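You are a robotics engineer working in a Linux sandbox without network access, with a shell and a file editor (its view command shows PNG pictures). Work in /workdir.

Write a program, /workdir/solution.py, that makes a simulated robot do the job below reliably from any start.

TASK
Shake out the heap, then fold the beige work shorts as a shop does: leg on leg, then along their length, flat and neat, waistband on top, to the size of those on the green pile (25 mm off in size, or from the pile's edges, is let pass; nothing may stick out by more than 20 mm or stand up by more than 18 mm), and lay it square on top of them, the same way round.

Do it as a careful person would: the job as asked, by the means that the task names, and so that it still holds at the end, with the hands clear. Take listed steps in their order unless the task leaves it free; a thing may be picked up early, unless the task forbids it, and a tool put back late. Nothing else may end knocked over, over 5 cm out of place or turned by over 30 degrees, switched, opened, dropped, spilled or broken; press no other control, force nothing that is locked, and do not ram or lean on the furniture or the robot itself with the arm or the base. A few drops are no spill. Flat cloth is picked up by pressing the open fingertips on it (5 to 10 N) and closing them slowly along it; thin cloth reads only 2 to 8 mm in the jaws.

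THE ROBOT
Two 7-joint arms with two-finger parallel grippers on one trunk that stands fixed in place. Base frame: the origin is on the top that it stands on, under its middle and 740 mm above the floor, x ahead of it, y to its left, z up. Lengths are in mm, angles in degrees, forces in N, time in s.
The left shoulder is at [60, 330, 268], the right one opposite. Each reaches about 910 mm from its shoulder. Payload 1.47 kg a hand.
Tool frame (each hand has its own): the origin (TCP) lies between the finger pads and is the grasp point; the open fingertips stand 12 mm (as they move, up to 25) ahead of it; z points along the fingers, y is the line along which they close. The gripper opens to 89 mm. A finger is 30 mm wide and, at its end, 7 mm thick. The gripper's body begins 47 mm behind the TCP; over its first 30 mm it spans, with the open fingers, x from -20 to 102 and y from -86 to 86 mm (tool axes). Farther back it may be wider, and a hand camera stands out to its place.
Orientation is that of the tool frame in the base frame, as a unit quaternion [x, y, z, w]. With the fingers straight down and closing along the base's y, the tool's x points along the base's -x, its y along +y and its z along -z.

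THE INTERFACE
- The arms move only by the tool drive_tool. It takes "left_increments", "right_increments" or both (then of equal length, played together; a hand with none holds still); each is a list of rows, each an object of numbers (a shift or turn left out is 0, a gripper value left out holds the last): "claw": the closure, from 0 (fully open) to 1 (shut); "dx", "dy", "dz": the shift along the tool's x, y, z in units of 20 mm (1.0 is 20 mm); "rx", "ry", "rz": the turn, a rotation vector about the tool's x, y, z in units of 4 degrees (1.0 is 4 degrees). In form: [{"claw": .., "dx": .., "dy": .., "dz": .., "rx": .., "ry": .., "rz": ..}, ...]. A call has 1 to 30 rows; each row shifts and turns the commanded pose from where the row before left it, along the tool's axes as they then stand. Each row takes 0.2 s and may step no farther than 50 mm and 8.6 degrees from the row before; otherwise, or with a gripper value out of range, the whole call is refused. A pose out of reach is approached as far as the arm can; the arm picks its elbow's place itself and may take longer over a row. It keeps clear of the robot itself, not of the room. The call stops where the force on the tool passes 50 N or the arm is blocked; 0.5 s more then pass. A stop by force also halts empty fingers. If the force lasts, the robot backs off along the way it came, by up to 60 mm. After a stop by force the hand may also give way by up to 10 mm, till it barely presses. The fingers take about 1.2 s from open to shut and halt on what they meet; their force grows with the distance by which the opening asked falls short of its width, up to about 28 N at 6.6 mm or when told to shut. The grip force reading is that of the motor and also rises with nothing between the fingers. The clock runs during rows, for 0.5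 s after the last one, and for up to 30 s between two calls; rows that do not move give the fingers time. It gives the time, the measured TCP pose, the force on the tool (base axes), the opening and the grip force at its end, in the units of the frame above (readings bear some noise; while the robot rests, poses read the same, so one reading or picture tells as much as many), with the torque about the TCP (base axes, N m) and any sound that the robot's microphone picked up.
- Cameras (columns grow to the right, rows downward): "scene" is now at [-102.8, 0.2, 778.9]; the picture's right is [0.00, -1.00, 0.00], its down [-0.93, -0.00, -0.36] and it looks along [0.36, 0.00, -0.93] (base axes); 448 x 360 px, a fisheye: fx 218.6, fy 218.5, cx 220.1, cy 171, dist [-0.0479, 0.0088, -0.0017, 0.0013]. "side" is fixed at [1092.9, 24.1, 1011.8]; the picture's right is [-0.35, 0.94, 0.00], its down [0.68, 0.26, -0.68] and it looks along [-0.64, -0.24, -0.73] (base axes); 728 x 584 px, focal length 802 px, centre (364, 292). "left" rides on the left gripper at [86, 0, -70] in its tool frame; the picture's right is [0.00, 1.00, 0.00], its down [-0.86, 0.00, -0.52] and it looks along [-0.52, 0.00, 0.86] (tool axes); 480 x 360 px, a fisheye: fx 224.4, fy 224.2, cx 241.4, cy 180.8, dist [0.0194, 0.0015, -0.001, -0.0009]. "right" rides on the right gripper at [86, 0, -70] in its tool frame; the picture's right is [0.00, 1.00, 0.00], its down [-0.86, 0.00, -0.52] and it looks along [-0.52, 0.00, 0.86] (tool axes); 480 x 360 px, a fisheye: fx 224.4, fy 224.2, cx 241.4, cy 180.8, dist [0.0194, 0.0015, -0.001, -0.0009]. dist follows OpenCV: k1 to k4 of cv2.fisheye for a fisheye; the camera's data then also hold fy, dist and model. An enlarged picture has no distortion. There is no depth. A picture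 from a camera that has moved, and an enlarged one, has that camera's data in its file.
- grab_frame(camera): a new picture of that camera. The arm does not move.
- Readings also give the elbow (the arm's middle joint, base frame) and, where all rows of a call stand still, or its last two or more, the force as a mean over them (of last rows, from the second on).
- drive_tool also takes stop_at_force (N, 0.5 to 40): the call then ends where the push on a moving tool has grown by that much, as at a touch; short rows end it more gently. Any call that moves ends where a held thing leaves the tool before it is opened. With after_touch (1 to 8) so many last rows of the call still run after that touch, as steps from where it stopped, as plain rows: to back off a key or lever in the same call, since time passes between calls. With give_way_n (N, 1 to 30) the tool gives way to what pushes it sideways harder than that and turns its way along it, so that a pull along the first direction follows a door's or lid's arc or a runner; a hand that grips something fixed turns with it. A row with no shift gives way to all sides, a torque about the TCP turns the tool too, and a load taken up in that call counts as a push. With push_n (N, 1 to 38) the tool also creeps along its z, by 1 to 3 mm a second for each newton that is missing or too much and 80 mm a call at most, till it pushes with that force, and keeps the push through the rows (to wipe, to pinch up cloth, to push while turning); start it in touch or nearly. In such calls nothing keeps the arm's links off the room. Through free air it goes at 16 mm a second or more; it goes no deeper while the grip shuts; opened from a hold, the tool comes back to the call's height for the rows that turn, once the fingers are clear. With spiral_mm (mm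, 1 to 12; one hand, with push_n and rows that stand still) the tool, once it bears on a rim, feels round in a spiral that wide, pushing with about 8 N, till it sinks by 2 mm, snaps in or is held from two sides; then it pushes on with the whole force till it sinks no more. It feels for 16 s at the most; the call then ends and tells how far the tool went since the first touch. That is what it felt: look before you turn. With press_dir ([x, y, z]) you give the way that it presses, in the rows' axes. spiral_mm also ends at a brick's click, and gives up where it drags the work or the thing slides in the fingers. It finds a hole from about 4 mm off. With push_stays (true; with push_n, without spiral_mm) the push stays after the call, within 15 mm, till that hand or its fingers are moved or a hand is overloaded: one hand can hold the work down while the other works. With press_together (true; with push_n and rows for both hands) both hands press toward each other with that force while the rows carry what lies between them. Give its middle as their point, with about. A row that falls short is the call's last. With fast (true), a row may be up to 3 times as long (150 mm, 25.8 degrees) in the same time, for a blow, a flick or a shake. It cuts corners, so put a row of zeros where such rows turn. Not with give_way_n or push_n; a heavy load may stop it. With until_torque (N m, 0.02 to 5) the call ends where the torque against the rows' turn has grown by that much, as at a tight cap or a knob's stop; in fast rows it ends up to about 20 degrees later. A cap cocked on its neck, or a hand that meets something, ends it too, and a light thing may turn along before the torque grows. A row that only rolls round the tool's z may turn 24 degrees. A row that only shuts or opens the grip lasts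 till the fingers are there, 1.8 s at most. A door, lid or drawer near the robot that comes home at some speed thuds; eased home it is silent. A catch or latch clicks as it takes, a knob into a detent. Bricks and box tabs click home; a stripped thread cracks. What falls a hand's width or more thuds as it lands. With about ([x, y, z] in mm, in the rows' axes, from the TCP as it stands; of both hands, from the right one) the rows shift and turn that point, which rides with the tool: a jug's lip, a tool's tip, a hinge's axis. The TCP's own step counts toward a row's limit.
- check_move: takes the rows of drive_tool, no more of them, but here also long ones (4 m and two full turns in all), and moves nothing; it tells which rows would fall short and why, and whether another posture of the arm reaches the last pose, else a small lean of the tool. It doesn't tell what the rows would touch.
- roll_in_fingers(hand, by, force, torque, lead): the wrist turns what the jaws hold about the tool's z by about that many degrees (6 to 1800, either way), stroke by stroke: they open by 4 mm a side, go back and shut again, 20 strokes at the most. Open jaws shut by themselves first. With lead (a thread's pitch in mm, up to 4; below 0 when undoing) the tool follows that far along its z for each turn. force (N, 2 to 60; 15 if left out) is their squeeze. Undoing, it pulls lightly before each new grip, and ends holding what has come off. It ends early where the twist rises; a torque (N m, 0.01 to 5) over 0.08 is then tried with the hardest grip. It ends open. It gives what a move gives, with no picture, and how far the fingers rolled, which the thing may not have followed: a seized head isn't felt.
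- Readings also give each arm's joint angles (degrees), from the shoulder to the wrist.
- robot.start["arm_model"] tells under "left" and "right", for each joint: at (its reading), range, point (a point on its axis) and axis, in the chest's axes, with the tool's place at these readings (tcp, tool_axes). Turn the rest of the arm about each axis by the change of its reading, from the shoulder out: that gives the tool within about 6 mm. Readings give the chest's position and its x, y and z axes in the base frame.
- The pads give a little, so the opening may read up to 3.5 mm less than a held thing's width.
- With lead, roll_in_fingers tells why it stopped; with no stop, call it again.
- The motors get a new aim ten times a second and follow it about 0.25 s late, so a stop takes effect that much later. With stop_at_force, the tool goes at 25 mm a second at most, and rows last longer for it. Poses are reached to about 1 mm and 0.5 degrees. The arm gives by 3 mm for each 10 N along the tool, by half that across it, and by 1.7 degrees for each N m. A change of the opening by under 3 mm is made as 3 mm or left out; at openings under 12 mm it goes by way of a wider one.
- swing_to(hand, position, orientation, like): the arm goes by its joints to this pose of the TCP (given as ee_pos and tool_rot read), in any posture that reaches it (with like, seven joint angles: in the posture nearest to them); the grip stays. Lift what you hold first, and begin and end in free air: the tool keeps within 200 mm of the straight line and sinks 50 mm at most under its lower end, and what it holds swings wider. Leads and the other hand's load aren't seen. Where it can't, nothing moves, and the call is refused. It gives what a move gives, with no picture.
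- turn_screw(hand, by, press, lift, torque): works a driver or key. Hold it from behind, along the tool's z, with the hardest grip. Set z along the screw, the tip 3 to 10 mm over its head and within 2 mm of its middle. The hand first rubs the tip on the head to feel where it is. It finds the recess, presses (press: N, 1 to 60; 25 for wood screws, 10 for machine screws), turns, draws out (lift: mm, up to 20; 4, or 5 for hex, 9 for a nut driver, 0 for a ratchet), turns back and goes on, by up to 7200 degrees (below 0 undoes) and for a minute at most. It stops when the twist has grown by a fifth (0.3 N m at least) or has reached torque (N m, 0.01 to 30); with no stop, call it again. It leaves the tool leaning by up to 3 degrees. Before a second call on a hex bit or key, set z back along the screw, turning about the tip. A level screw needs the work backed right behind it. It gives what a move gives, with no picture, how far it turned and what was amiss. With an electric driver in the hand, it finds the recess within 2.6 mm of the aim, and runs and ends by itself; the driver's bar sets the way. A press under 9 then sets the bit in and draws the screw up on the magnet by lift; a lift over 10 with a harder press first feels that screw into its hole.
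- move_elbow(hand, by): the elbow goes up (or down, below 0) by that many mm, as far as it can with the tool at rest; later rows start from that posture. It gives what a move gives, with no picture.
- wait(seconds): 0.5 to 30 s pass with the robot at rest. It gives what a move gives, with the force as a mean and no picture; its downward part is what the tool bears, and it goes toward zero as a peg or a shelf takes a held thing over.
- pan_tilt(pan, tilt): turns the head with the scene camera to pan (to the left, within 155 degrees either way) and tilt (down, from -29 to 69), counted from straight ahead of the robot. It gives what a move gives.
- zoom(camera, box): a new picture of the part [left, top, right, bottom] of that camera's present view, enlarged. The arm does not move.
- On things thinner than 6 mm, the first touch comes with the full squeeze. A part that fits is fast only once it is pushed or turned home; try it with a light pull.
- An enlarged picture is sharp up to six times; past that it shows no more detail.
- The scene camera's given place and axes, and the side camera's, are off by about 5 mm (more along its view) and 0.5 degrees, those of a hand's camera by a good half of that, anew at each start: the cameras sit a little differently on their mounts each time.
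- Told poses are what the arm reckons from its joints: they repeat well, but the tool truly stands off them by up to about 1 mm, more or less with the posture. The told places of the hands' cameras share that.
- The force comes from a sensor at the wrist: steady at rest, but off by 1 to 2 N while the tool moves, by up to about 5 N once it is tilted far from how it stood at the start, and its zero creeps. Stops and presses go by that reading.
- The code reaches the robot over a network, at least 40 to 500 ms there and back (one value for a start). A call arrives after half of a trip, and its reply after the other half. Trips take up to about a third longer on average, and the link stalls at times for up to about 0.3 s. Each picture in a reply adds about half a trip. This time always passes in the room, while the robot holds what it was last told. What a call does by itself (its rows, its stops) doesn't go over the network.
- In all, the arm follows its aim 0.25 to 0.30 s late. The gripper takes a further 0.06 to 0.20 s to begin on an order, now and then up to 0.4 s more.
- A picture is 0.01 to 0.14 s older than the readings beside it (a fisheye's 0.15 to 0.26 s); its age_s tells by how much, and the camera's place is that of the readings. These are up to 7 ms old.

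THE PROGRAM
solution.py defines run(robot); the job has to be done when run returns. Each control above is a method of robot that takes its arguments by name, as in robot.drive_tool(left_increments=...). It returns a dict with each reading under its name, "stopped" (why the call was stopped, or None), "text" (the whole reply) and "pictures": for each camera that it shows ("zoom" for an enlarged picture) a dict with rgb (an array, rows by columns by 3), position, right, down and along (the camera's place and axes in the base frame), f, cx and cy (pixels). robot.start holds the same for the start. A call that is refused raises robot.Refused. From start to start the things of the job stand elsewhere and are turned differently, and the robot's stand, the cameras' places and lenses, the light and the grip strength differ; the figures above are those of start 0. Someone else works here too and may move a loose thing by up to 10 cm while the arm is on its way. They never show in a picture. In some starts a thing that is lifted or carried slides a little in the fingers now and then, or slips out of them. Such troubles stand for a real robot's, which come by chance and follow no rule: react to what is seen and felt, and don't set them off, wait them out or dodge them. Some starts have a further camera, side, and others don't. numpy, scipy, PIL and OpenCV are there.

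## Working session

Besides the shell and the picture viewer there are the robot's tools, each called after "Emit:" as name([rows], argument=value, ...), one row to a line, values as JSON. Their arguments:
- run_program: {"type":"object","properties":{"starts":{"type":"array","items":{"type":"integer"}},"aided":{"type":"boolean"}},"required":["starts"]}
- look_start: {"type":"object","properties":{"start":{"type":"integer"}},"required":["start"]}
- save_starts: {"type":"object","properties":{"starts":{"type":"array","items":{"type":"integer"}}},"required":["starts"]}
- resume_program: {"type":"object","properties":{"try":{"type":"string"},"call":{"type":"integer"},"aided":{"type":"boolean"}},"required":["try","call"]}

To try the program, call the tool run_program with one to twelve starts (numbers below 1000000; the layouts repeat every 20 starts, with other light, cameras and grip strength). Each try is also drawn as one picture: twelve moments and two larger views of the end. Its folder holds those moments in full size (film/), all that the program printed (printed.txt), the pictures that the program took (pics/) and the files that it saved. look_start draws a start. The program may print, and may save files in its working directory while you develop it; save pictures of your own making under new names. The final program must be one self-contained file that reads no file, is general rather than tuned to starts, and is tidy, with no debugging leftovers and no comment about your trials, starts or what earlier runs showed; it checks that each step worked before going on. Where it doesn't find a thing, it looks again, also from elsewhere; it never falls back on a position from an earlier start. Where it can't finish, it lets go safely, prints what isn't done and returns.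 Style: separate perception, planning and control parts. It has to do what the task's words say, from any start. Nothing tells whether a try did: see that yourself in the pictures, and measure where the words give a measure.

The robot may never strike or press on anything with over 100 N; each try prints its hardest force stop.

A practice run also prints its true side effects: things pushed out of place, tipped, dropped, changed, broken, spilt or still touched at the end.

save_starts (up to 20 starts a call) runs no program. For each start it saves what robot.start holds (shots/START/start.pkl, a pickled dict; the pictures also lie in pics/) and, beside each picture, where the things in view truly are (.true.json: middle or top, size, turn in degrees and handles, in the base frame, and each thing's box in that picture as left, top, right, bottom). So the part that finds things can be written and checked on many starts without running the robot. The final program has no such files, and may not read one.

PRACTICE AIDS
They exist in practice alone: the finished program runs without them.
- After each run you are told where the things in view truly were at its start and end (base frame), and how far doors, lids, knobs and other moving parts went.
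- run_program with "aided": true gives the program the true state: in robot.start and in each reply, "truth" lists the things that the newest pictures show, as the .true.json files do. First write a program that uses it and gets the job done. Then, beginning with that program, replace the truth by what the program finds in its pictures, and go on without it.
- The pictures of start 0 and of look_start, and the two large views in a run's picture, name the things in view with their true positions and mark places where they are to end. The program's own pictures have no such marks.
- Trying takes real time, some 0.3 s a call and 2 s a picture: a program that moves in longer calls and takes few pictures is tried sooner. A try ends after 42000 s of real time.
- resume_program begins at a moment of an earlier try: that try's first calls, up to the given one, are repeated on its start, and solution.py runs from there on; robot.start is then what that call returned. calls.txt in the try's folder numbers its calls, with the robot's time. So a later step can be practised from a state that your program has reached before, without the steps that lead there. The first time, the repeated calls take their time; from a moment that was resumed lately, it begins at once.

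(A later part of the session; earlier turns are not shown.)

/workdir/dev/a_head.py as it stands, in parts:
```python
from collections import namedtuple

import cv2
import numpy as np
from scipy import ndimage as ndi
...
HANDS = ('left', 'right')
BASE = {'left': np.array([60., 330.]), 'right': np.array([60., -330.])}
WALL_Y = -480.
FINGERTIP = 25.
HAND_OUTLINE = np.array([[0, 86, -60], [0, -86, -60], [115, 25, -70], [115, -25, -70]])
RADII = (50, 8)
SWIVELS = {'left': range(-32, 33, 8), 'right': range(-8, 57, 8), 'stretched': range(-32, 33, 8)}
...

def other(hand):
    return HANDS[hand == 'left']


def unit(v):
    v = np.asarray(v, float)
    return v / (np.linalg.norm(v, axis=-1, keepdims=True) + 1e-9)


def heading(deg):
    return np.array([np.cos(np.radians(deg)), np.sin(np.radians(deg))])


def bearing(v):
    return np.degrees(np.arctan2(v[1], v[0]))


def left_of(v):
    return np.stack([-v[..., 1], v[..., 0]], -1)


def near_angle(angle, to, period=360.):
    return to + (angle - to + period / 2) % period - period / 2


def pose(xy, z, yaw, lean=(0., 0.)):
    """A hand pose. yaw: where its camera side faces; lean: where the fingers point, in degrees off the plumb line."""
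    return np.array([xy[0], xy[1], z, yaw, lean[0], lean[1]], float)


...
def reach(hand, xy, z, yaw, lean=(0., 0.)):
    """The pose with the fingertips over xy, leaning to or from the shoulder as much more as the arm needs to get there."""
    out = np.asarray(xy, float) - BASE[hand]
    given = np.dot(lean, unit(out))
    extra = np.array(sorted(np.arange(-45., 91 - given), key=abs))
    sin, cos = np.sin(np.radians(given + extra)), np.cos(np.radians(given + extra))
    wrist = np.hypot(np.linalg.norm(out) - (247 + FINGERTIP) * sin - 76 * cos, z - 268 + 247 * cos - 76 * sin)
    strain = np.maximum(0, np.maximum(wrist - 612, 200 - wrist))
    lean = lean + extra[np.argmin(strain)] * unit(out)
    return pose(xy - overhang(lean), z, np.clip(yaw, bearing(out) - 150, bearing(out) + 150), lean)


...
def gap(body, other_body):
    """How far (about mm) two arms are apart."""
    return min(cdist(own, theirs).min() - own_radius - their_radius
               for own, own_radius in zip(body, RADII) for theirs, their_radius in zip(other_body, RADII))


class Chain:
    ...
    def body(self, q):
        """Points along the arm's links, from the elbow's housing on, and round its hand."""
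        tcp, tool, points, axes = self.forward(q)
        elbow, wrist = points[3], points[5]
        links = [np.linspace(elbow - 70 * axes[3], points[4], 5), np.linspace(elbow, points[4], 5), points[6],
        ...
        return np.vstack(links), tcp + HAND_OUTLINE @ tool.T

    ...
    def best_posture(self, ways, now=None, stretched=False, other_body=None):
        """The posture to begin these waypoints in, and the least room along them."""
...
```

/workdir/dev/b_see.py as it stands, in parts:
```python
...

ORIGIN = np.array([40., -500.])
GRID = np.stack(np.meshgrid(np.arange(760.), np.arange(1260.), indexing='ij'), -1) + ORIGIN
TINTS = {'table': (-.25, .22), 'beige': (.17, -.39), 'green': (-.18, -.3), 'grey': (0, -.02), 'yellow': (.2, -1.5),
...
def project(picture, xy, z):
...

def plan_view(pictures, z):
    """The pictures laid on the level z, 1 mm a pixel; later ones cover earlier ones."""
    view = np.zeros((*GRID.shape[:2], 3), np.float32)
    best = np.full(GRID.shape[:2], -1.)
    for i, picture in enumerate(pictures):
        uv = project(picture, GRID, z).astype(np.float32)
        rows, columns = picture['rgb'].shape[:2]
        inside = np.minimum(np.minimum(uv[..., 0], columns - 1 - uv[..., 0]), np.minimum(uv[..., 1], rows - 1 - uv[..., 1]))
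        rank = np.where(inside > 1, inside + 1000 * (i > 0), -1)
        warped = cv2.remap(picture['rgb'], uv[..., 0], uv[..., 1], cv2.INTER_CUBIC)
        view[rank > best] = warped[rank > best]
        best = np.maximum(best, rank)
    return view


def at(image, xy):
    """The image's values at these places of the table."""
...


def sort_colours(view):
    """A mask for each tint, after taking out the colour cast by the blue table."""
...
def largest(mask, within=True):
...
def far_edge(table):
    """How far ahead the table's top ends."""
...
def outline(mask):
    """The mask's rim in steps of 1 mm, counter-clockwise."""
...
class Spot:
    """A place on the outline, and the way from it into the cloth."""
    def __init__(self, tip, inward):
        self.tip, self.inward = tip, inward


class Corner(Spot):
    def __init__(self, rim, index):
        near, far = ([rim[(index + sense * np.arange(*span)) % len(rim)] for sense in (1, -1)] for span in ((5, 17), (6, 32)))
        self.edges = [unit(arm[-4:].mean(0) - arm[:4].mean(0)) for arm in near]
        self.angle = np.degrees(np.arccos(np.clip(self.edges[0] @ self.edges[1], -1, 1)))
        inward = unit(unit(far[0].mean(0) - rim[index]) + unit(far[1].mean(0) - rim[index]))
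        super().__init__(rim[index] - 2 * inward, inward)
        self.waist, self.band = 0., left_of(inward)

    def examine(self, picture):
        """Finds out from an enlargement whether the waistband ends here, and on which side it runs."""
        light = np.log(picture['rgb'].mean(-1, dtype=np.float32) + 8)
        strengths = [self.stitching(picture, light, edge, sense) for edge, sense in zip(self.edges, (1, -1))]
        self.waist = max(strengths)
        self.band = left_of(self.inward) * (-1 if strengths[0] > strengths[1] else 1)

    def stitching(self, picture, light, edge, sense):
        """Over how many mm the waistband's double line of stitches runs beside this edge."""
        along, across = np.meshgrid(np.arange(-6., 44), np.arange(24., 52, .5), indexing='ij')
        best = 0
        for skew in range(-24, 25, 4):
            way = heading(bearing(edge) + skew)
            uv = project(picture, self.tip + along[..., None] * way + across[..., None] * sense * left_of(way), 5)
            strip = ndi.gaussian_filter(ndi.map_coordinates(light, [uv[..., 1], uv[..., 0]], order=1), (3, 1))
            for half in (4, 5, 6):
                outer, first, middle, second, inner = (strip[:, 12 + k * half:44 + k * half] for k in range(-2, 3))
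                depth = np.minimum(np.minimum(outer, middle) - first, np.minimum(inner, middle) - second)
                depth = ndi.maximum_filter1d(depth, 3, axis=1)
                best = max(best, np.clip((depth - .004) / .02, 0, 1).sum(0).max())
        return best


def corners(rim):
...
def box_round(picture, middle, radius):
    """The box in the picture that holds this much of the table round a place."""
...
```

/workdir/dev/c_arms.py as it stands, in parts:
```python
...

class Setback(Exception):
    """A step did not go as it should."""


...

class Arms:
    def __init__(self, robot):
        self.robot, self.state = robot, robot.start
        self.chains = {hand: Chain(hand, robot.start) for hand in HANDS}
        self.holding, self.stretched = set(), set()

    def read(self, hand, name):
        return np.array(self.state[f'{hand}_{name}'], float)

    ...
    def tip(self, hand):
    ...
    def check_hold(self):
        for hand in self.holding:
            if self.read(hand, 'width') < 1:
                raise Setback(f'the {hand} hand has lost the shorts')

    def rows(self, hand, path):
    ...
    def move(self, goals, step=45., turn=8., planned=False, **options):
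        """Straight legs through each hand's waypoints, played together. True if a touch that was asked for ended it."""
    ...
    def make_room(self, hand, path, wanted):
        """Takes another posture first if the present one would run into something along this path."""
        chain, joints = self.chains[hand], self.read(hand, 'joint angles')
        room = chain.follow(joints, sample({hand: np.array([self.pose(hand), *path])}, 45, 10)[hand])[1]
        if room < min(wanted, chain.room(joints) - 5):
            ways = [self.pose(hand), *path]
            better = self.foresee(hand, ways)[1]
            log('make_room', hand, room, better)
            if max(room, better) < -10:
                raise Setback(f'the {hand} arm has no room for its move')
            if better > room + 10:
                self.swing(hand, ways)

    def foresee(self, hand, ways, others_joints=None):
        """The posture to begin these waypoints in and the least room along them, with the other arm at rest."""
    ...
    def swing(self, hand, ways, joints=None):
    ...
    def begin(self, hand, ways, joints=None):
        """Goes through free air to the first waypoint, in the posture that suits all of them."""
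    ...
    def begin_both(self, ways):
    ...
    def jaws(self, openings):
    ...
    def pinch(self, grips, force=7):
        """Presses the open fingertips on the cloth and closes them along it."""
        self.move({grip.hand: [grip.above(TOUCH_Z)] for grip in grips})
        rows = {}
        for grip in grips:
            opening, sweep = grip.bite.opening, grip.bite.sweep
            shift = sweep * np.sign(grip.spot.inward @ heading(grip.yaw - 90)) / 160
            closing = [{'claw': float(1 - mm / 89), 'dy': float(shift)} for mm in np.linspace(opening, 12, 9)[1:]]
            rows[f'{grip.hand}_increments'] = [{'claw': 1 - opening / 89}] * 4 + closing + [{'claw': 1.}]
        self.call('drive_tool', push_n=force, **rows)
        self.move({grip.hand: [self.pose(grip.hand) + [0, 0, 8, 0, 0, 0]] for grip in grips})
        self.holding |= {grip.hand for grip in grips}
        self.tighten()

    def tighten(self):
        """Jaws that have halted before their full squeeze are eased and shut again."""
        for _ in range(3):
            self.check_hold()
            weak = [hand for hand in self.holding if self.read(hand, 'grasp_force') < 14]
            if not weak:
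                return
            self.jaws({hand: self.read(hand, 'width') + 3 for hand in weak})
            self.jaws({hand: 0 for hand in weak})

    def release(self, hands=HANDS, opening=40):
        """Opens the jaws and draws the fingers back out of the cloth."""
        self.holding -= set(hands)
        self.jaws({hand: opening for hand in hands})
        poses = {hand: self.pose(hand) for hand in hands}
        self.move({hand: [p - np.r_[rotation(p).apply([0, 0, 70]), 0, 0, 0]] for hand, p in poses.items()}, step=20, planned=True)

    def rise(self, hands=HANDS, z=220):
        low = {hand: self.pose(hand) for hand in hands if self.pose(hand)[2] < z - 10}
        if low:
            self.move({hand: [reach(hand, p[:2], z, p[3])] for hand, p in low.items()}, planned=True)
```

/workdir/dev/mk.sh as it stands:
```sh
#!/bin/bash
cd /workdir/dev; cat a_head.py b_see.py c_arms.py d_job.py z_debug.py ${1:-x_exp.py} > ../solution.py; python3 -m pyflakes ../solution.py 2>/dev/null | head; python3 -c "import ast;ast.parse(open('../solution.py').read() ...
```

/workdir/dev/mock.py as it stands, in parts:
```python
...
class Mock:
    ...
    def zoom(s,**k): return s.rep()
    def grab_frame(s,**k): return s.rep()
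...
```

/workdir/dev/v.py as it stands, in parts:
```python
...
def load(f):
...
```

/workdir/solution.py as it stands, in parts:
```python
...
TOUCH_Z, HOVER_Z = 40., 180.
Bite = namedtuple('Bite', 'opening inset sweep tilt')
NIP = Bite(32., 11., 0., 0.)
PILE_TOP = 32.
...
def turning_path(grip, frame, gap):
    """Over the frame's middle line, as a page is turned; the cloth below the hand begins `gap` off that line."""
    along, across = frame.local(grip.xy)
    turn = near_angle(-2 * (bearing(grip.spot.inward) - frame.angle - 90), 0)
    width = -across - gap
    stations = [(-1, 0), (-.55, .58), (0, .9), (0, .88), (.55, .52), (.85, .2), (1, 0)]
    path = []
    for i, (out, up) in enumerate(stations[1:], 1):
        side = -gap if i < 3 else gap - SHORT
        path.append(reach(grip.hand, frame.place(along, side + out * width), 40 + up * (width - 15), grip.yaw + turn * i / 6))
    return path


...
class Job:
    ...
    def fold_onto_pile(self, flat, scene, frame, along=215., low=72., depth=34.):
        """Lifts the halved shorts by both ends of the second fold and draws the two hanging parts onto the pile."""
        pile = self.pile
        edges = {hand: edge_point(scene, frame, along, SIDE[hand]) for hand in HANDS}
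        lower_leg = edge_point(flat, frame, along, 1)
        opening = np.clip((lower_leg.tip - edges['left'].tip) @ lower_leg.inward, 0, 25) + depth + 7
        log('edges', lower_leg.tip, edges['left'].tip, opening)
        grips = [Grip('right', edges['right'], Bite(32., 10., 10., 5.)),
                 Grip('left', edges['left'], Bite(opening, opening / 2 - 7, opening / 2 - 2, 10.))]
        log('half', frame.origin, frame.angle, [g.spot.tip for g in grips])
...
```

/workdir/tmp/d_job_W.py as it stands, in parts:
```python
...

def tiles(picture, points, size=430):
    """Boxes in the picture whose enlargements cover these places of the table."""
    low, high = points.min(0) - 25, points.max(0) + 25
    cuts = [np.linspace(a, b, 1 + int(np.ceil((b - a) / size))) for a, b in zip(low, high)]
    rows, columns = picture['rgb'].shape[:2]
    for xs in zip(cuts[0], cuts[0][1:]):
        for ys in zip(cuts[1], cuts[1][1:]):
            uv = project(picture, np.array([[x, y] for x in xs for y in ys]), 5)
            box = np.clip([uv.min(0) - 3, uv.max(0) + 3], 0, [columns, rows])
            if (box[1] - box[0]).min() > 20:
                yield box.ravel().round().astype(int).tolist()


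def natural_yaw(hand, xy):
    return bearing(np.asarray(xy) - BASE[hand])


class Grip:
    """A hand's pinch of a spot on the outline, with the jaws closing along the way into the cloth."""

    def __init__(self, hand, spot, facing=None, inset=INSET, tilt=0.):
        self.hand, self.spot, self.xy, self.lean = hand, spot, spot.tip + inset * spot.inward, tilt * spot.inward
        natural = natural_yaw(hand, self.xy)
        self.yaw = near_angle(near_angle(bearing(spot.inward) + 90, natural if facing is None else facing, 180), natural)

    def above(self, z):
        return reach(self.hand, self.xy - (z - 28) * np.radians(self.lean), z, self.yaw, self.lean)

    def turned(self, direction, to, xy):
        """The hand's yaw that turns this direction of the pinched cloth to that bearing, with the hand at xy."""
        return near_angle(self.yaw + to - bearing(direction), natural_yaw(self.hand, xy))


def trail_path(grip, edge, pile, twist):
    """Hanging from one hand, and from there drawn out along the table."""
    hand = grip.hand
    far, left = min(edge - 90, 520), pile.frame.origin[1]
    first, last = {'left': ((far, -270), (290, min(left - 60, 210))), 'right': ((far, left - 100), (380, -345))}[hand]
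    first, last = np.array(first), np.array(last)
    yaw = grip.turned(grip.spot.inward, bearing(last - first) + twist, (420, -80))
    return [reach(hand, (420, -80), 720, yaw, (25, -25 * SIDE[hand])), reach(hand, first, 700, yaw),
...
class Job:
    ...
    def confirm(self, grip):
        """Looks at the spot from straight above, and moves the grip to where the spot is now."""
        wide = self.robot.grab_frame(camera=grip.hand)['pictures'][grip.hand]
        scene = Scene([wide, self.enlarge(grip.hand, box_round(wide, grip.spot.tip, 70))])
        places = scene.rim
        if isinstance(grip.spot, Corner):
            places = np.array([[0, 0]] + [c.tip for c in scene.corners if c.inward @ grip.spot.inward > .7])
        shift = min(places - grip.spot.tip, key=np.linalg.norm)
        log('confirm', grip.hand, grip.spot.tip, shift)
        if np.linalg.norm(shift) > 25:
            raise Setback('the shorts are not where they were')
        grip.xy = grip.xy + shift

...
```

```bash
cd /workdir; mkdir -p tmp/old1; cp dev/[a-d]_*.py dev/z_debug.py dev/x_exp.py tmp/old1/; python3 - <<'E'
import re
# ---- head
s=open('dev/a_head.py').read()
s=s.replace("np.clip(yaw, bearing(out) - 150, bearing(out) + 150)","np.clip(yaw, bearing(out) - MOST_TWIST, bearing(out) + MOST_TWIST)")
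s=s.replace("FINGERTIP = 25.\n","FINGERTIP = 25.\nMOST_TWIST = 157.\n")
open('dev/a_head.py','w').write(s)

# ---- see
s=open('dev/b_see.py').read()
s=s.replace('''        self.tip, self.inward = tip, inward

''','''        self.tip, self.inward, self.band = tip, inward, left_of(inward)

    def band_runs_to(self, place):
        self.band = left_of(self.inward) * (1 if left_of(self.inward) @ (place - self.tip) > 0 else -1)

''',1)
s=s.replace("        self.waist, self.band = 0., left_of(inward)\n","        self.stitches = 0.\n")
s=s.replace("self.waist = max(strengths)","self.stitches = max(strengths)")
s=s.replace('''    def stitching(self''','''    def merit(self):
        """How much this looks like an end of the waistband."""
        return min(self.stitches, 30) - max(0, self.angle - 95)

    def stitching(self''')
s+='''

def tiles(picture, points, size=430):
    """Boxes in the picture whose enlargements cover these places of the table."""
    low, high = points.min(0) - 25, points.max(0) + 25
    cuts = [np.linspace(a, b, 1 + int(np.ceil((b - a) / size))) for a, b in zip(low, high)]
    rows, columns = picture['rgb'].shape[:2]
    for xs in zip(cuts[0], cuts[0][1:]):
        for ys in zip(cuts[1], cuts[1][1:]):
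            uv = project(picture, np.array([[x, y] for x in xs for y in ys]), 5)
            box = np.clip([uv.min(0) - 3, uv.max(0) + 3], 0, [columns, rows])
            if (box[1] - box[0]).min() > 20:
                yield box.ravel().round().astype(int).tolist()


class Scene:
    """The shorts, as one look from above shows them at that level."""

    def __init__(self, pictures, level=10):
        self.view = plan_view(pictures, level)
        self.colours = sort_colours(self.view)
        self.edge = far_edge(self.colours['table'])
        self.cloth = largest(self.colours['beige'], (GRID[..., 0] < self.edge - 10) & (GRID[..., 1] < 400))
        self.points = GRID[self.cloth]
        if len(self.points) < 10000:
            raise Setback('the shorts are not in sight')
        self.rim = outline(self.cloth)
        self.corners = corners(self.rim)


class Frame:
    """Axes on the table: along the shorts from the waist to the hems, and across them to the left."""

    def __init__(self, origin, angle):
        self.origin, self.angle = origin, angle
        self.axes = np.array([heading(angle), heading(angle + 90)])

    def local(self, xy):
        return (xy - self.origin) @ self.axes.T

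    def place(self, along, across):
        return self.origin + np.array([along, across]) @ self.axes

    def sides(self, rim, stations):
        """How far to the left the outline's right and left edges are, at these distances from the waist."""
        local = self.local(rim)
        cuts = [local[np.abs(local[:, 0] - along) < 2, 1] for along in stations]
        return np.array([(cut.min(), cut.max()) if len(cut) else (0, 0) for cut in cuts]).T

    def extent(self, rim):
        """The outline's near, right, far and left bounds."""
        return np.percentile(self.local(rim), [1, 99], axis=0).ravel()

    def edge_spot(self, rim, along, side):
        """The place on the outline's left (1) or right (-1) edge, so far from the waist."""
        before, here, after = self.sides(rim, (along - 15, along, along + 15))[int(side > 0)]
        edge = unit(self.place(along + 15, after) - self.place(along - 15, before))
        return Spot(self.place(along, here), -side * left_of(edge))


def square_to_right_edge(rim):
    """The frame of folded shorts: at their near end, on their straight right edge."""
    counts = []
    for angle in np.arange(-30, 30.1, .5):
        across = rim @ heading(angle + 90)
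        counts.append((np.clip(1 - (across - np.percentile(across, 3)) / 6, 0, 1).sum(), angle))
    angle = max(counts)[1]
    local = Frame(np.zeros(2), angle).local(rim)
    right = np.percentile(local[:, 1], 8)
    near = np.percentile(local[(local[:, 1] > right + 25) & (local[:, 1] < right + 150), 0], 20)
    return Frame(Frame(np.zeros(2), angle).place(near, right), angle)


class Pile:
    def __init__(self, pictures):
        self.view = plan_view(pictures, PILE_TOP)
        green = largest(sort_colours(self.view)['green'])
        if green.sum() < 30000:
            raise Setback('the green pile is not in sight')
        self.points, self.rim = GRID[green], outline(green)
        self.frame = square_to_right_edge(self.rim)
        self.extent = self.frame.extent(self.rim)


def mirror_frame(scene, left, right):
    """The frame on the middle of the waist about which the outline is most alike, and how far its halves differ."""
    rim = scene.rim[scene.rim[:, 0] < scene.edge - 15][::3]
    distance = ndi.distance_transform_edt(scene.cloth) + ndi.distance_transform_edt(~scene.cloth)
    options = []
    for turn in np.arange(-6, 6.1, .5):
        angle = bearing(left - right) - 90 + turn
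        for shift in range(-12, 13, 2):
            frame = Frame((left + right) / 2 + shift * heading(angle + 90), angle)
            mirrored = frame.origin + (frame.local(rim) * [1, -1]) @ frame.axes
            misses = at(distance, mirrored) * (mirrored[:, 0] < scene.edge - 15)
            options.append((misses.mean(), np.percentile(misses, 95), frame))
    _, miss, frame = min(options, key=lambda option: option[0])
    return frame, miss


class Lay:
    """The shorts as they lie after being drawn onto the table by the waistband, whose ends were let go at these places."""

    def __init__(self, scene, ends):
        self.scene = scene
        self.corners = {hand: min(scene.corners, key=lambda corner: np.linalg.norm(corner.tip - ends[hand])) for hand in HANDS}
        for hand, corner in self.corners.items():
            corner.band_runs_to(ends[other(hand)])
        left, right = (self.corners[hand].tip for hand in HANDS)
        self.waist = np.linalg.norm(left - right)
        self.frame, self.lopsided = mirror_frame(scene, left, right)
        self.hips = np.ptp(self.frame.sides(scene.rim, [250]))
        log('lay', left, right, self.waist, self.frame.origin, self.frame.angle, self.lopsided, self.hips)

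    def shows_both_ends(self):
        return WAIST - 30 < self.waist < WAIST + 25

    def is_flat(self):
        return self.shows_both_ends() and self.lopsided < 14 and self.hips > HIPS - 25

    def halving_error(self, halved):
        """How far the outline of the halved shorts is from that of this lay's left half."""
        length = min(440, self.frame.local(np.array([self.scene.edge - 25, self.frame.origin[1] + 140]))[0])
        stations = np.arange(40, length, 20)
        right, left = self.frame.sides(halved.rim, stations)
        wanted = self.frame.sides(self.scene.rim, stations)[1]
        near = self.frame.extent(halved.rim)[0]
        log('half right', right.round(), 'left', (left - wanted).round(), 'near', near)
        return max(np.abs(left - wanted).max(), -right.min(), np.abs(right[stations < 240]).max(), -near)
'''
s=s.replace("\nORIGIN = ","\nWAIST, HIPS, PILE_TOP = 378., 515., 32.\nORIGIN = ")
open('dev/b_see.py','w').write(s)

# ---- arms
s=open('dev/c_arms.py').read()
a=s.index('class Setback'); b=s.index('class Arms')
exc=s[a:b]; s=s[:a]+s[b:]
h=open('dev/a_head.py').read().replace("\n\ndef other(hand)","\n\n"+exc+"def other(hand)",1); open('dev/a_head.py','w').write(h)
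s=s.replace('''        for hand in self.holding:
            if self.read(hand, 'width') < 1:
                raise Setback(f'the {hand} hand has lost the shorts')
''','''        empty = {hand for hand in self.holding if self.read(hand, 'width') < .6}
        if empty:
            self.holding -= empty
            raise Setback(f'the {min(empty)} hand has lost the shorts')
''')
s=s.replace('''            if max(room, better) < -10:
                raise Setback(f'the {hand} arm has no room for its move')
            if better > room + 10:
                self.swing(hand, ways)
''','''            if better > max(room + 10, -10):
                with suppress(Refusal):
                    return self.swing(hand, ways)
            if room < -10:
                raise Setback(f'the {hand} arm has no room for its move')
''')
s=s.replace('''        self.holding |= {grip.hand for grip in grips}
        self.tighten()

    def tighten(self):
        """Jaws that have halted before their full squeeze are eased and shut again."""
        for _ in range(3):
            self.check_hold()
            weak = [hand for hand in self.holding if self.read(hand, 'grasp_force') < 14]
            if not weak:
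                return
''','''        hands = [grip.hand for grip in grips]
        self.tighten(hands)
        self.holding |= {hand for hand in hands if self.read(hand, 'width') > 1}

    def tighten(self, hands):
        """Jaws that have halted before their full squeeze are eased and shut again."""
        for _ in range(3):
            weak = [hand for hand in hands if self.read(hand, 'grasp_force') < 14]
            if not weak:
                return
''')
s=s.replace('''        self.move({grip.hand: [grip.above(TOUCH_Z)] for grip in grips})
''','''        self.jaws({grip.hand: grip.bite.opening for grip in grips})
        self.move({grip.hand: [grip.above(TOUCH_Z)] for grip in grips})
''')
s=s.replace("def release(self, hands=HANDS, opening=40)","def release(self, hands, opening=40)").replace("def rise(self, hands=HANDS, z=220)","def rise(self, hands, z=220)")
open('dev/c_arms.py','w').write(s)
h=open('dev/a_head.py').read().replace("from collections import namedtuple\n","from collections import namedtuple\nfrom contextlib import suppress\nfrom functools import partial\n"); open('dev/a_head.py','w').write(h)
E
cat > dev/d_job.py <<'E'


# ---------------------------------------------------------------- planning

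PARK = {'left': pose((330, 470), 400, 0), 'right': pose((250, -335), 850, 0, (70, 0))}
LOOKOUTS = [(445, -100), (445, 100), (480, -200)]
SIDE = {'left': 1, 'right': -1}
TOUCH_Z, HOVER_Z = 40., 180.
Bite = namedtuple('Bite', 'opening inset sweep tilt')
NIP, SCOOP, PLEAT = Bite(32., 11., 0., 0.), Bite(32., 10., 10., 5.), Bite(36., 24., 0., 0.)
SECOND_BITES = {NIP: SCOOP, SCOOP: PLEAT}
BAND_TURNS = (-90, -115, 90, -65, 115)
FOLD_GRIP, FOLD_DEPTH = 215., 34.
FIRST_BITE = NIP
SHORT = {'left': 0., 'right': 8.}
VEER, AHEAD, MIDDLE = 15., 14., 122.


def natural_yaw(hand, xy):
    return bearing(np.asarray(xy) - BASE[hand])


def viewpoint(place):
    """Where a hand's camera has this place in the middle of its picture."""
    return pose(np.asarray(place) - [110, 0], 490, 0, (15, 0))


class Grip:
    """A hand's pinch of a spot on the outline, with the jaws closing along the way into the cloth."""

    def __init__(self, hand, spot, bite=NIP, facing=None, level=0.):
        self.hand, self.spot, self.bite, self.level = hand, spot, bite, level
        natural = natural_yaw(hand, spot.tip)
        self.yaw = near_angle(near_angle(bearing(spot.inward) + 90, natural if facing is None else facing, 180), natural)

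    @property
    def xy(self):
        return self.spot.tip + self.bite.inset * self.spot.inward

    def above(self, z):
        lean = self.bite.tilt * self.spot.inward
        return reach(self.hand, self.xy - (z - 28) * np.radians(lean), z + self.level, self.yaw, lean)

    def approach(self):
        return [self.above(HOVER_Z), self.above(TOUCH_Z)]


def band_grip(hand, corner, pile):
    """The grip on an end of the waistband with the hand's camera facing along the band, so that the band's way stays known."""
    on_pile = cdist([corner.tip + 15 * corner.inward], pile.points).min() < 25
    return Grip(hand, corner, FIRST_BITE, bearing(corner.band), PILE_TOP * on_pile)


def trail_path(hand, edge, pile, band_turn):
    """Hanging from one hand, and from there drawn out along the table with the waistband turned that far from the way."""
    far, left = min(edge - 90, 520), pile.frame.origin[1]
    first, last = np.array({'left': ((far, -270), (290, min(left - 60, 210))), 'right': ((far, left - 100), (380, -345))}[hand])
    yaw = near_angle(bearing(last - first) + band_turn, natural_yaw(hand, (420, -80)))
    return [reach(hand, (420, -80), 720, yaw, (25, -25 * SIDE[hand])), reach(hand, first, 700, yaw),
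            *[reach(hand, first + share * (last - first), z, yaw) for share, z in ((.3, 500), (.65, 260), (1, 45))]]


def far_end_merit(corner, holder, scene):
    """How much a corner of the trailed shorts looks like the other end of the waistband that this hand pose holds."""
    offset = corner.tip - holder[:2]
    sideways = left_of(unit(scene.points.mean(0) - holder[:2]))
    if offset @ sideways * np.sign(heading(holder[3]) @ sideways) < 20:
        return -np.inf
    return min(corner.stitches, 30) / 2 - max(0, corner.angle - 105) - max(0, abs(np.linalg.norm(offset) - 315) - 35) / 2


class Spread:
    """The poses of both hands while they hold the shorts by the ends of the waistband."""

    def __init__(self, edge, pile):
        self.middle = min(-15, pile.frame.origin[1] - 305)
        waist_x = max(edge - 475, 60 + np.sqrt(max(0, 210 ** 2 - (158 + self.middle) ** 2)))
        self.hang = [(420, 560)]
        self.shake = [(490, 500), (410, 570)] * 2 + self.hang
        self.draw = [(edge + 60, 520), (edge + 50, 90), (400, 60), (waist_x, 42)]

    def ways(self, points, span):
        return {hand: [reach(hand, (x, self.middle + side * span / 2), z, -110 * side) for x, z in points]
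                for hand, side in SIDE.items()}


def turning_path(grip, frame, gap):
    """Over the frame's middle line, as a page is turned; the cloth below the hand begins `gap` off that line."""
    along, across = frame.local(grip.xy)
    turn = near_angle(-2 * (bearing(grip.spot.inward) - frame.angle - 90), 0)
    width = -across - gap
    stations = [(-.55, .58), (0, .9), (0, .88), (.55, .52), (.85, .2), (1, 0)]
    path = []
    for i, (out, up) in enumerate(stations, 1):
        side = -gap if i < 3 else gap - SHORT[grip.hand]
        path.append(reach(grip.hand, frame.place(along, side + out * width), 40 + up * (width - 15), grip.yaw + turn * i / 6))
    return path


def cross_fold_grips(lay, halved):
    """Grips on both edges of the halved shorts; the left one reaches round the edges of both legs."""
    edges = {hand: lay.frame.edge_spot(halved.rim, FOLD_GRIP, side) for hand, side in SIDE.items()}
    lower_leg = lay.frame.edge_spot(lay.scene.rim, FOLD_GRIP, 1)
    opening = np.clip((lower_leg.tip - edges['left'].tip) @ lower_leg.inward, 0, 25) + FOLD_DEPTH + 7
    return [Grip('right', edges['right'], SCOOP), Grip('left', edges['left'], Bite(opening, opening / 2 - 7, opening / 2 - 2, 10.))]


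def carrying_lean(hand, pile):
    """The hands lean apart while they carry the halved shorts."""
    return {'left': -25, 'right': 6}[hand] * pile.frame.axes[1]


def lifting_path(grip, frame, pile):
    place = frame.place(FOLD_GRIP + 10, frame.local(grip.xy)[1] - grip.bite.sweep * SIDE[grip.hand])
    return [reach(grip.hand, place, z, frame.angle, carrying_lean(grip.hand, pile) * share) for z, share in ((100, .5), (350, 1))]


def laying_path(hand, pile, span):
    """The hanging legs touch the pile first and are drawn onto it; the waist's part comes down on top of them."""
    stations = [(20, 1, 350), (20, 1, 280), (40, 1, 235), (FOLD_GRIP - 35, .1, 100), (FOLD_GRIP, 0, 72)]
    return [reach(hand, pile.frame.place(along + AHEAD, MIDDLE + VEER * share + SIDE[hand] * span / 2), z, pile.frame.angle,
                  carrying_lean(hand, pile)) for along, share, z in stations]


def creases(pile, packet):
    """Rows of places on the folds and seams of the folded shorts."""
    near, right, far, left = pile.frame.extent(packet.rim)
    lines = [((far - 18, right + 18), (far - 22, right + 250)), ((far - 60, left - 20), (near + 95, left - 15)),
             ((far - 55, right + 242), (near + 22, right + 172)), ((near + 30, right + 18), (far - 55, right + 18))]
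    return [[pile.frame.place(*spot) for spot in np.linspace(a, b, 2 + int(np.linalg.norm(np.subtract(a, b)) / 45))]
            for a, b in lines]


def patting_path(xy):
    return [reach('left', xy, PILE_TOP + z, natural_yaw('left', xy)) for z in (75, 75, 23, 23, 23, 75, 75)]


# ---------------------------------------------------------------- the job

class Job:
    def __init__(self, robot):
        self.robot, self.arms = robot, Arms(robot)
        self.pile = self.edge = None
        self.anchor = None      # the hand that holds what is taken for an end of the waistband
        self.ends = None        # where both ends of the waistband were let go
        self.tried = []         # corners that were no good since the shorts last moved
        self.trails = 0

    # Looking

    def park(self, hand):
        if hand not in self.arms.holding and np.linalg.norm(self.arms.pose(hand) - PARK[hand]) > 10:
            self.arms.rise([hand], 100)
            self.arms.begin(hand, [PARK[hand]])

    def enlarge(self, hand, box):
        return self.robot.zoom(camera=hand, box=box)['pictures']['zoom']

    def look(self, hand, places, kind):
        """Looks down on these places in turn, till what is sought is in sight. Gives it and the wide picture."""
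        self.park(other(hand))
        for place in places:
            self.arms.rise([hand])
            self.arms.begin(hand, [viewpoint(place)])
            self.arms.jaws({hand: 80})
            wide = self.robot.grab_frame(camera=hand)['pictures'][hand]
            try:
                return kind([wide] + [self.enlarge(hand, box) for box in tiles(wide, kind([wide]).points)]), wide
            except Setback as setback:
                missing = setback
        raise missing

    def survey(self):
        hand = 'left' if 'right' in self.arms.holding else 'right'
        scene, wide = self.look(hand, LOOKOUTS, Scene)
        self.edge = self.edge or scene.edge
        held = [self.arms.tip(hand) for hand in self.arms.holding]
        scene.corners = [corner for corner in scene.corners if corner.tip[0] < self.edge - 5
                         and all(np.linalg.norm(corner.tip - xy) > 150 for xy in held)]
        for corner in scene.corners:
            corner.examine(self.enlarge(hand, box_round(wide, corner.tip + 30 * corner.inward, 65)))
        note(self, scene, 'survey')
        return scene

    def find_pile(self, green):
        places = ([green.mean(0)] if len(green) else []) + [(450, 450), (450, 200)]
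        self.pile, _ = self.look('left', places, Pile)
        log('pile', self.pile.frame.origin, self.pile.frame.angle, self.pile.extent)

    def confirm(self, grip):
        """Looks at the spot from straight above, and moves the grip to where the spot is now."""
        wide, spot = self.robot.grab_frame(camera=grip.hand)['pictures'][grip.hand], grip.spot
        scene = Scene([wide, self.enlarge(grip.hand, box_round(wide, spot.tip, 70))], 10 + grip.level)
        alike = [corner.tip for corner in scene.corners if isinstance(spot, Corner) and corner.inward @ spot.inward > .7]
        for places, most in ((alike, 25), (scene.rim, 20)):
            place = min(places, key=lambda xy: np.linalg.norm(xy - spot.tip), default=np.inf)
            if np.linalg.norm(place - spot.tip) < most:
                log('confirm', grip.hand, spot.tip, place - spot.tip, most)
                spot.tip = place
                return
        raise Setback('the shorts are not where they were')

    # Taking hold and letting go

    def take(self, grips, later):
        """Takes these grips, in postures that suit the waypoints that follow; a pinch that misses is tried again."""
        ways = {grip.hand: grip.approach() + later[grip.hand] for grip in grips}
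        if len(grips) == 2:
            self.arms.begin_both(ways)
        else:
            self.arms.begin(grips[0].hand, ways[grips[0].hand])
        for _ in range(3):
            self.arms.jaws({grip.hand: 70 for grip in grips})
            for grip in grips:
                self.confirm(grip)
            self.arms.pinch(grips)
            grips = [grip for grip in grips if grip.hand not in self.arms.holding]
            if not grips:
                return
            log('MISS', [(grip.hand, grip.bite) for grip in grips])
            self.arms.release([grip.hand for grip in grips])
            for grip in grips:
                grip.bite = SECOND_BITES.get(grip.bite, grip.bite)
            self.arms.move({grip.hand: [grip.above(HOVER_Z)] for grip in grips}, planned=True)
        raise Setback('the cloth does not come up between the fingers')

    def let_go(self, hands=HANDS, z=220):
        self.arms.release(hands)
        self.arms.rise(hands, z)
        self.arms.stretched = set()
        if self.anchor in hands:
            self.anchor = None

    def stretch(self, direction, force):
        """Moves the left hand away from the right one till the cloth between them is taut. Gives their distance."""
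        self.arms.move({'left': [self.arms.pose('left') + np.r_[200 * direction, 0, 0, 0, 0]]}, step=10, stop_at_force=force)
        return np.linalg.norm(self.arms.tip('left') - self.arms.tip('right'))

    def recover(self):
        """After a setback one hand at most keeps its hold, and draws the shorts out on the table."""
        arms = self.arms
        with suppress(Setback):
            arms.check_hold()
        keeper = self.anchor if self.anchor in arms.holding else min(arms.holding, default=None)
        busy = [hand for hand in HANDS if hand != keeper and (hand in arms.holding or arms.pose(hand)[2] < HOVER_Z + 40)]
        if busy:
            self.let_go(busy)
        arms.stretched = set()
        if keeper:
            self.trail(keeper)
            if keeper != self.anchor:
                self.let_go([keeper])

    # Shaking out

    def trail(self, hand):
        """Lifts and shakes the shorts with one hand, then lays them down behind it."""
        arms, ways = self.arms, trail_path(hand, self.edge, self.pile, BAND_TURNS[self.trails % len(BAND_TURNS)])
        self.trails, self.tried, self.ends = self.trails + 1, [], None
        log('trail', hand, self.trails)
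        self.park(other(hand))
        arms.move({hand: [halfway(hand, arms.pose(hand), ways[0])]})
        arms.make_room(hand, ways, 25)
        arms.move({hand: ways[:1]})
        arms.move({hand: [ways[0] - [0, 0, 70, 0, 0, 0], ways[0]] * 2}, step=100, fast=True)
        arms.move({hand: ways[1:2]})
        arms.call('wait', seconds=.5)
        arms.move({hand: ways[2:]})

    def untried(self, corners):
        return [corner for corner in corners if all(np.linalg.norm(corner.tip - xy) > 25 for xy in self.tried)]

    def ease(self, grip):
        """How well a hand gets at its grip, with the other hand parked if that is free."""
        idle = other(grip.hand)
        joints = None if idle in self.arms.holding else self.arms.chains[idle].best_posture([PARK[idle]])[0]
        room = self.arms.foresee(grip.hand, grip.approach(), joints)[1]
        return min(room, 35) - 3 * np.linalg.norm(grip.above(TOUCH_Z)[4:] - grip.bite.tilt * grip.spot.inward)

    def take_one_end(self, scene):
        """Takes the corner that is most like an end of the waistband, if possible with the hand of that side."""
        options = []
        for corner in sorted(self.untried(scene.corners), key=Corner.merit)[-3:]:
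            known = self.ends and min(np.linalg.norm(corner.tip - xy) for xy in self.ends.values()) < 50
            for hand, side in SIDE.items():
                grip = band_grip(hand, corner, self.pile)
                suits = side * corner.band @ left_of(corner.inward) < 0
                options.append((3 * corner.merit() + 60 * bool(known) + self.ease(grip) + 5 * suits, grip))
        if not options:
            self.tried = []
            raise Setback('no corner of the shorts shows')
        grip = max(options, key=lambda option: option[0])[1]
        log('first', grip.hand, grip.xy, grip.yaw, bearing(grip.spot.inward), np.array([option[0] for option in options]))
        self.tried.append(grip.spot.tip)
        self.park(other(grip.hand))
        ways = trail_path(grip.hand, self.edge, self.pile, BAND_TURNS[0])
        self.take([grip], {grip.hand: [halfway(grip.hand, grip.above(TOUCH_Z), ways[0]), *ways]})
        self.anchor, self.trails = grip.hand, 0
        self.trail(grip.hand)

    def take_other_end(self, scene):
        """Takes the waistband's free end if the trailed shorts show it, and spreads them."""
        hand, holder = other(self.anchor), self.arms.pose(self.anchor)
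        merit = partial(far_end_merit, holder=holder, scene=scene)
        corner = max(self.untried(scene.corners), key=merit, default=None)
        log('far ends', np.array([merit(corner) for corner in scene.corners]))
        if corner is None or merit(corner) < -18:
            if self.trails < len(BAND_TURNS):
                return self.trail(self.anchor)
            self.tried = [holder[:2]]
            return self.let_go([self.anchor])
        corner.band_runs_to(holder[:2])
        grip, spread = band_grip(hand, corner, self.pile), Spread(self.edge, self.pile)
        log('second', grip.hand, grip.xy, grip.yaw)
        self.take([grip], {hand: [grip.above(200), *spread.ways(spread.hang + spread.draw, 350)[hand]]})
        self.spread()

    def take_both_ends(self, lay):
        spread = Spread(self.edge, self.pile)
        self.take([band_grip(hand, lay.corners[hand], self.pile) for hand in HANDS[::-1]], spread.ways(spread.hang + spread.draw, 350))
        self.anchor, self.trails = 'right', 0
        self.spread()

    def spread(self):
        """With an end of the waistband in each hand: stretches the band, shakes, and draws the shorts onto the table."""
        arms, spread = self.arms, Spread(self.edge, self.pile)
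        arms.move({hand: [reach(hand, arms.tip(hand), 200, arms.pose(hand)[3])] for hand in HANDS}, planned=True)
        arms.move(spread.ways(spread.hang, min(280, np.linalg.norm(arms.tip('left') - arms.tip('right')))), planned=True)
        for hand in HANDS:
            arms.make_room(hand, spread.ways(spread.hang + spread.draw, 350)[hand], 15)
        span = self.stretch(heading(90), 3) - 6
        log('span', span)
        if not WAIST - 65 < span < WAIST + 10:
            raise Setback('the hands do not hold the ends of the waistband')
        arms.move(spread.ways(spread.hang, span), planned=True)
        arms.move(spread.ways(spread.shake, span), step=120, planned=True, fast=True)
        arms.move(spread.ways(spread.draw, span), step=35, planned=True)
        self.ends, self.tried = {hand: arms.tip(hand) for hand in HANDS}, []
        self.let_go()

    def shake_out(self):
        """One step toward shorts that lie flat. Gives their lay once they do."""
        scene = self.survey()
        if self.pile is None:
            self.find_pile(GRID[largest(scene.colours['green'])])
        if self.anchor in self.arms.holding:
            return self.take_other_end(scene)
        lay = self.ends and len(scene.corners) > 1 and Lay(scene, self.ends)
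        if lay and lay.is_flat():
            return lay
        return self.take_both_ends(lay) if lay and lay.shows_both_ends() else self.take_one_end(scene)

    # Folding

    def fold_leg_on_leg(self, lay):
        """Turns the right half over onto the left one. Gives the halved shorts as they then lie."""
        frame = lay.frame
        along = min(420, frame.local(np.array([self.edge - 30, frame.origin[1] - 270]))[0])
        grips = [Grip('right', frame.edge_spot(lay.scene.rim, along, -1)), Grip('left', lay.corners['right'])]
        ways = {grip.hand: turning_path(grip, frame, {'left': 0, 'right': 25}[grip.hand]) for grip in grips}
        log('F1')
        self.arms.stretched = {'right'}
        self.take(grips, ways)
        self.ends = None
        self.arms.move(ways, step=30, planned=True)
        self.let_go(z=100)
        self.park('right')
        self.find_pile(self.pile.points)
        halved, _ = self.look('right', [frame.place(210, 150), *LOOKOUTS], partial(Scene, level=18))
        note(self, halved, 'half')
        if lay.halving_error(halved) > 40:
            raise Setback('the legs do not lie on each other')
        return halved

    def fold_onto_pile(self, lay, halved):
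        """Lifts the halved shorts by both ends of the second fold and draws the two hanging parts onto the pile."""
        arms, pile, grips = self.arms, self.pile, cross_fold_grips(lay, halved)
        lift = {grip.hand: lifting_path(grip, lay.frame, pile) for grip in grips}
        log('F2', [grip.spot.tip for grip in grips])
        arms.stretched = {'right'}
        self.take(grips, {hand: lift[hand] + laying_path(hand, pile, 200) for hand in HANDS})
        arms.move(lift, step=30, planned=True)
        span = self.stretch(lay.frame.axes[1], 2.5) - 4
        log('span', span)
        peek(self, [130, 130, 280, 280])
        ways = {hand: laying_path(hand, pile, span) for hand in HANDS}
        arms.move({hand: way[:1] for hand, way in ways.items()}, step=30, planned=True)
        arms.move({hand: way[1:] for hand, way in ways.items()}, step=25, planned=True)
        self.let_go()

    def look_at_packet(self):
        """The folded shorts on the pile, and how far their bounds are from the pile's."""
        packet, _ = self.look('left', [self.pile.points.mean(0)], partial(Scene, level=PILE_TOP + 15))
        errors = self.pile.frame.extent(packet.rim) - self.pile.extent
        note(self, packet, 'packet')
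        log('errors near right far left', errors)
        return packet, errors

    def pat_flat(self, packet):
        rows = creases(self.pile, packet)
        self.arms.begin('left', [rows_first(rows)] + [patting_path(row[k])[2] for row in rows for k in (0, -1)])
        self.arms.jaws({'left': 0})
        for row in rows:
            self.arms.move({'left': patting_path(row[0])[:1]})
            for first in range(0, len(row), 3):
                self.arms.move({'left': [p for xy in row[first:first + 3] for p in patting_path(xy)]}, step=53 / 2 + 20, planned=True)
            peek(self)

    def fold(self, lay):
        self.fold_onto_pile(lay, self.fold_leg_on_leg(lay))
        packet, errors = self.look_at_packet()
        if np.abs(errors).max() < 45:
            self.pat_flat(packet)
            packet, errors = self.look_at_packet()
        log('RESULT', errors)

    def work(self, steps=30):
        """Gives what went wrong last, or None once the job is done."""
        trouble, upset = 'the shorts do not come to lie flat', False
        for _ in range(steps):
            try:
                if upset:
                    self.recover()
                upset = False
                lay = self.shake_out()
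                if lay:
                    return self.fold(lay)
            except Setback as setback:
                log('SETBACK', setback)
                trouble, upset = str(setback), True
        return trouble

    def clear_away(self):
        with suppress(Setback):
            self.anchor = None
            self.recover()
        for hand in HANDS:
            with suppress(Setback):
                if hand in self.arms.holding:
                    self.let_go([hand])
                self.park(hand)


def halfway(hand, low, high):
    return reach(hand, (low[:2] + high[:2]) / 2, max(400, low[2]), low[3])


def rows_first(rows):
    return patting_path(rows[0][0])[0] + [0, 0, 60, 0, 0, 0]


def run(robot):
    job = Job(robot)
    trouble = job.work()
    job.clear_away()
    if trouble:
        print(f'Not done: the shorts do not lie folded on the pile; {trouble}.')
E
cat > dev/z_debug.py <<'E'


import time, pickle, os
T0=time.time(); LOG=open('log.txt','w'); np.set_printoptions(precision=1,suppress=True,linewidth=250)
START=int(os.getcwd().split('start')[-1]) if 'start' in os.getcwd() else 0
BUDGET=[650]
def log(*a): print(*a,file=LOG,flush=True)
class Out(BaseException): pass
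_call=Arms.call
def call(self,name,**k):
    try: st=_call(self,name,**k)
    except Refusal as e: log('REFUSED',name,k.get('hand'),np.round(k.get('position',0)),np.round(k.get('like',0)),e); raise
    log('t=%.1f r=%.0f %s'%(self.state['clock'],time.time()-T0,name[:5]),*['%s%s F%s w%.1f g%.0f m%.0f'%(h[0].upper(),np.round(self.pose(h)).astype(int).tolist(),self.read(h,'contact_force'),self.read(h,'width'),self.read(h,'grasp_force'),self.chains[h].room(self.read(h,'joint angles'))) for h in HANDS],(st or '')[:100],'|',*[self.read(h,'joint angles').round().astype(int).tolist() for h in HANDS],'gap %.0f'%gap(*[self.chains[h].body(self.read(h,'joint angles')) for h in HANDS]))
    return st
Arms.call=call
def truth(rep,name='beige'):
    t=[t for t in rep.get('truth',[]) or [] if name in t['name']]
    return max(t,key=lambda k:k['centre'][2]) if t else None
LAST={}
def _enlarge(self,hand,box):
    rep=self.robot.zoom(camera=hand,box=box)
    for n in ('beige','green'):
        if truth(rep,n): LAST[n]=truth(rep,n)
    return rep['pictures']['zoom']
Job.enlarge=_enlarge
def brief(t):
    if t: log('   own',np.array(t['own_corners']).astype(int).tolist(),'neck',t['neck'],'open',t['lies_open'],'top',t['top_z'],'corners',np.array(t['corners']).astype(int).tolist())
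    return t
NS=[0]
def keep(view,info=None):
    NS[0]+=1; cv2.imwrite('view%02d.png'%NS[0],np.clip(view,0,255).astype(np.uint8)[::-1,::-1,::-1]); pickle.dump(info,open('view%02d.pkl'%NS[0],'wb'))
def note(job,sc,tag):
    t=LAST.pop('beige',None); p=job.pile
    keep(sc.view,dict(t=t,V=tag,edge=job.edge,green=LAST.get('green'),pile=p and p.rim,frame=p and (p.frame.origin,p.frame.angle),corners=[dict(c.__dict__) for c in sc.corners]))
    def lab(c):
        if not t: return ''
        d=np.linalg.norm(np.array(t['own_corners'])[:,:2]-c.tip,axis=1); return 'hhAB'[d.argmin()] if d.min()<26 else '-'
    log('VIEW',NS[0],tag,'t=%.0f'%job.arms.state['clock'],*(['%s%s w%.0f a%.0f'%(lab(c),c.tip.round().astype(int),c.stitches,c.angle) for c in sc.corners] if tag=='survey' else [])); brief(t)
    if tag=='survey' and job.arms.state['clock']>BUDGET[0]: raise Out()
def peek(job,box=None):
    brief(truth(job.robot.zoom(camera='scene',box=box) if box else job.robot.grab_frame(camera='left')))
_run=run
def run(robot):
    if 'arm_model' not in robot.start: robot.start['arm_model']=pickle.load(open('/workdir/shots/3/start.pkl','rb'))['arm_model']
    robot.pan_tilt(pan=0,tilt=40); vary()
    try: _run(robot)
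    except Out: log('OUT OF BUDGET')
E
cat > dev/x_exp.py <<'E'
def vary():
    global FIRST_BITE,VEER,SHORT
    k=START%20; order=[0,1,2,4,5,7,8,10,11,12,15,19]; i=order.index(k) if k in order else k
    FIRST_BITE=[NIP,SCOOP][i%2]; VEER=[0.,15.,30.][i%3]; BUDGET[0]=420
    log('VARY',FIRST_BITE,VEER)
E
dev/mk.sh; python3 - <<'E'
import pickle,json,glob
for s in range(20):
    d=pickle.load(open(f'/workdir/shots/{s}/start.pkl','rb')); out={}
    for f in glob.glob(f'/workdir/shots/{s}/pics/*.true.json'):
        for t in json.load(open(f))['things']: out[t['name']]=t
    b=out.get('beige work shorts'); g=out.get('folded green shorts')
    print(s,b['own_corners'][3][:2],b['centre'][:2],g and (g['centre'],g['yaw']))
E
```

```text
0 [312.0, -192.0] [409.0, -185.0] None
1 [248.0, -281.0] [344.0, -260.0] None
2 [244.0, -299.0] [338.0, -270.0] None
3 [282.0, -258.0] [380.0, -256.0] None
4 [419.0, -283.0] [516.0, -269.0] None
5 [385.0, -231.0] [480.0, -251.0] None
6 [369.0, -161.0] [464.0, -184.0] None
7 [369.0, -320.0] [451.0, -267.0] None
8 [376.0, -229.0] [472.0, -211.0] None
9 [281.0, -240.0] [374.0, -209.0] None
10 [366.0, -310.0] [449.0, -259.0] None
11 [277.0, -172.0] [375.0, -180.0] None
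12 [311.0, -300.0] [394.0, -250.0] None
13 [349.0, -313.0] [431.0, -259.0] None
14 [374.0, -205.0] [471.0, -200.0] None
15 [217.0, -222.0] [311.0, -196.0] None
16 [343.0, -204.0] [439.0, -186.0] None
17 [239.0, -189.0] [336.0, -176.0] None
18 [266.0, -254.0] [362.0, -274.0] None
19 [239.0, -254.0] [321.0, -200.0] None
```

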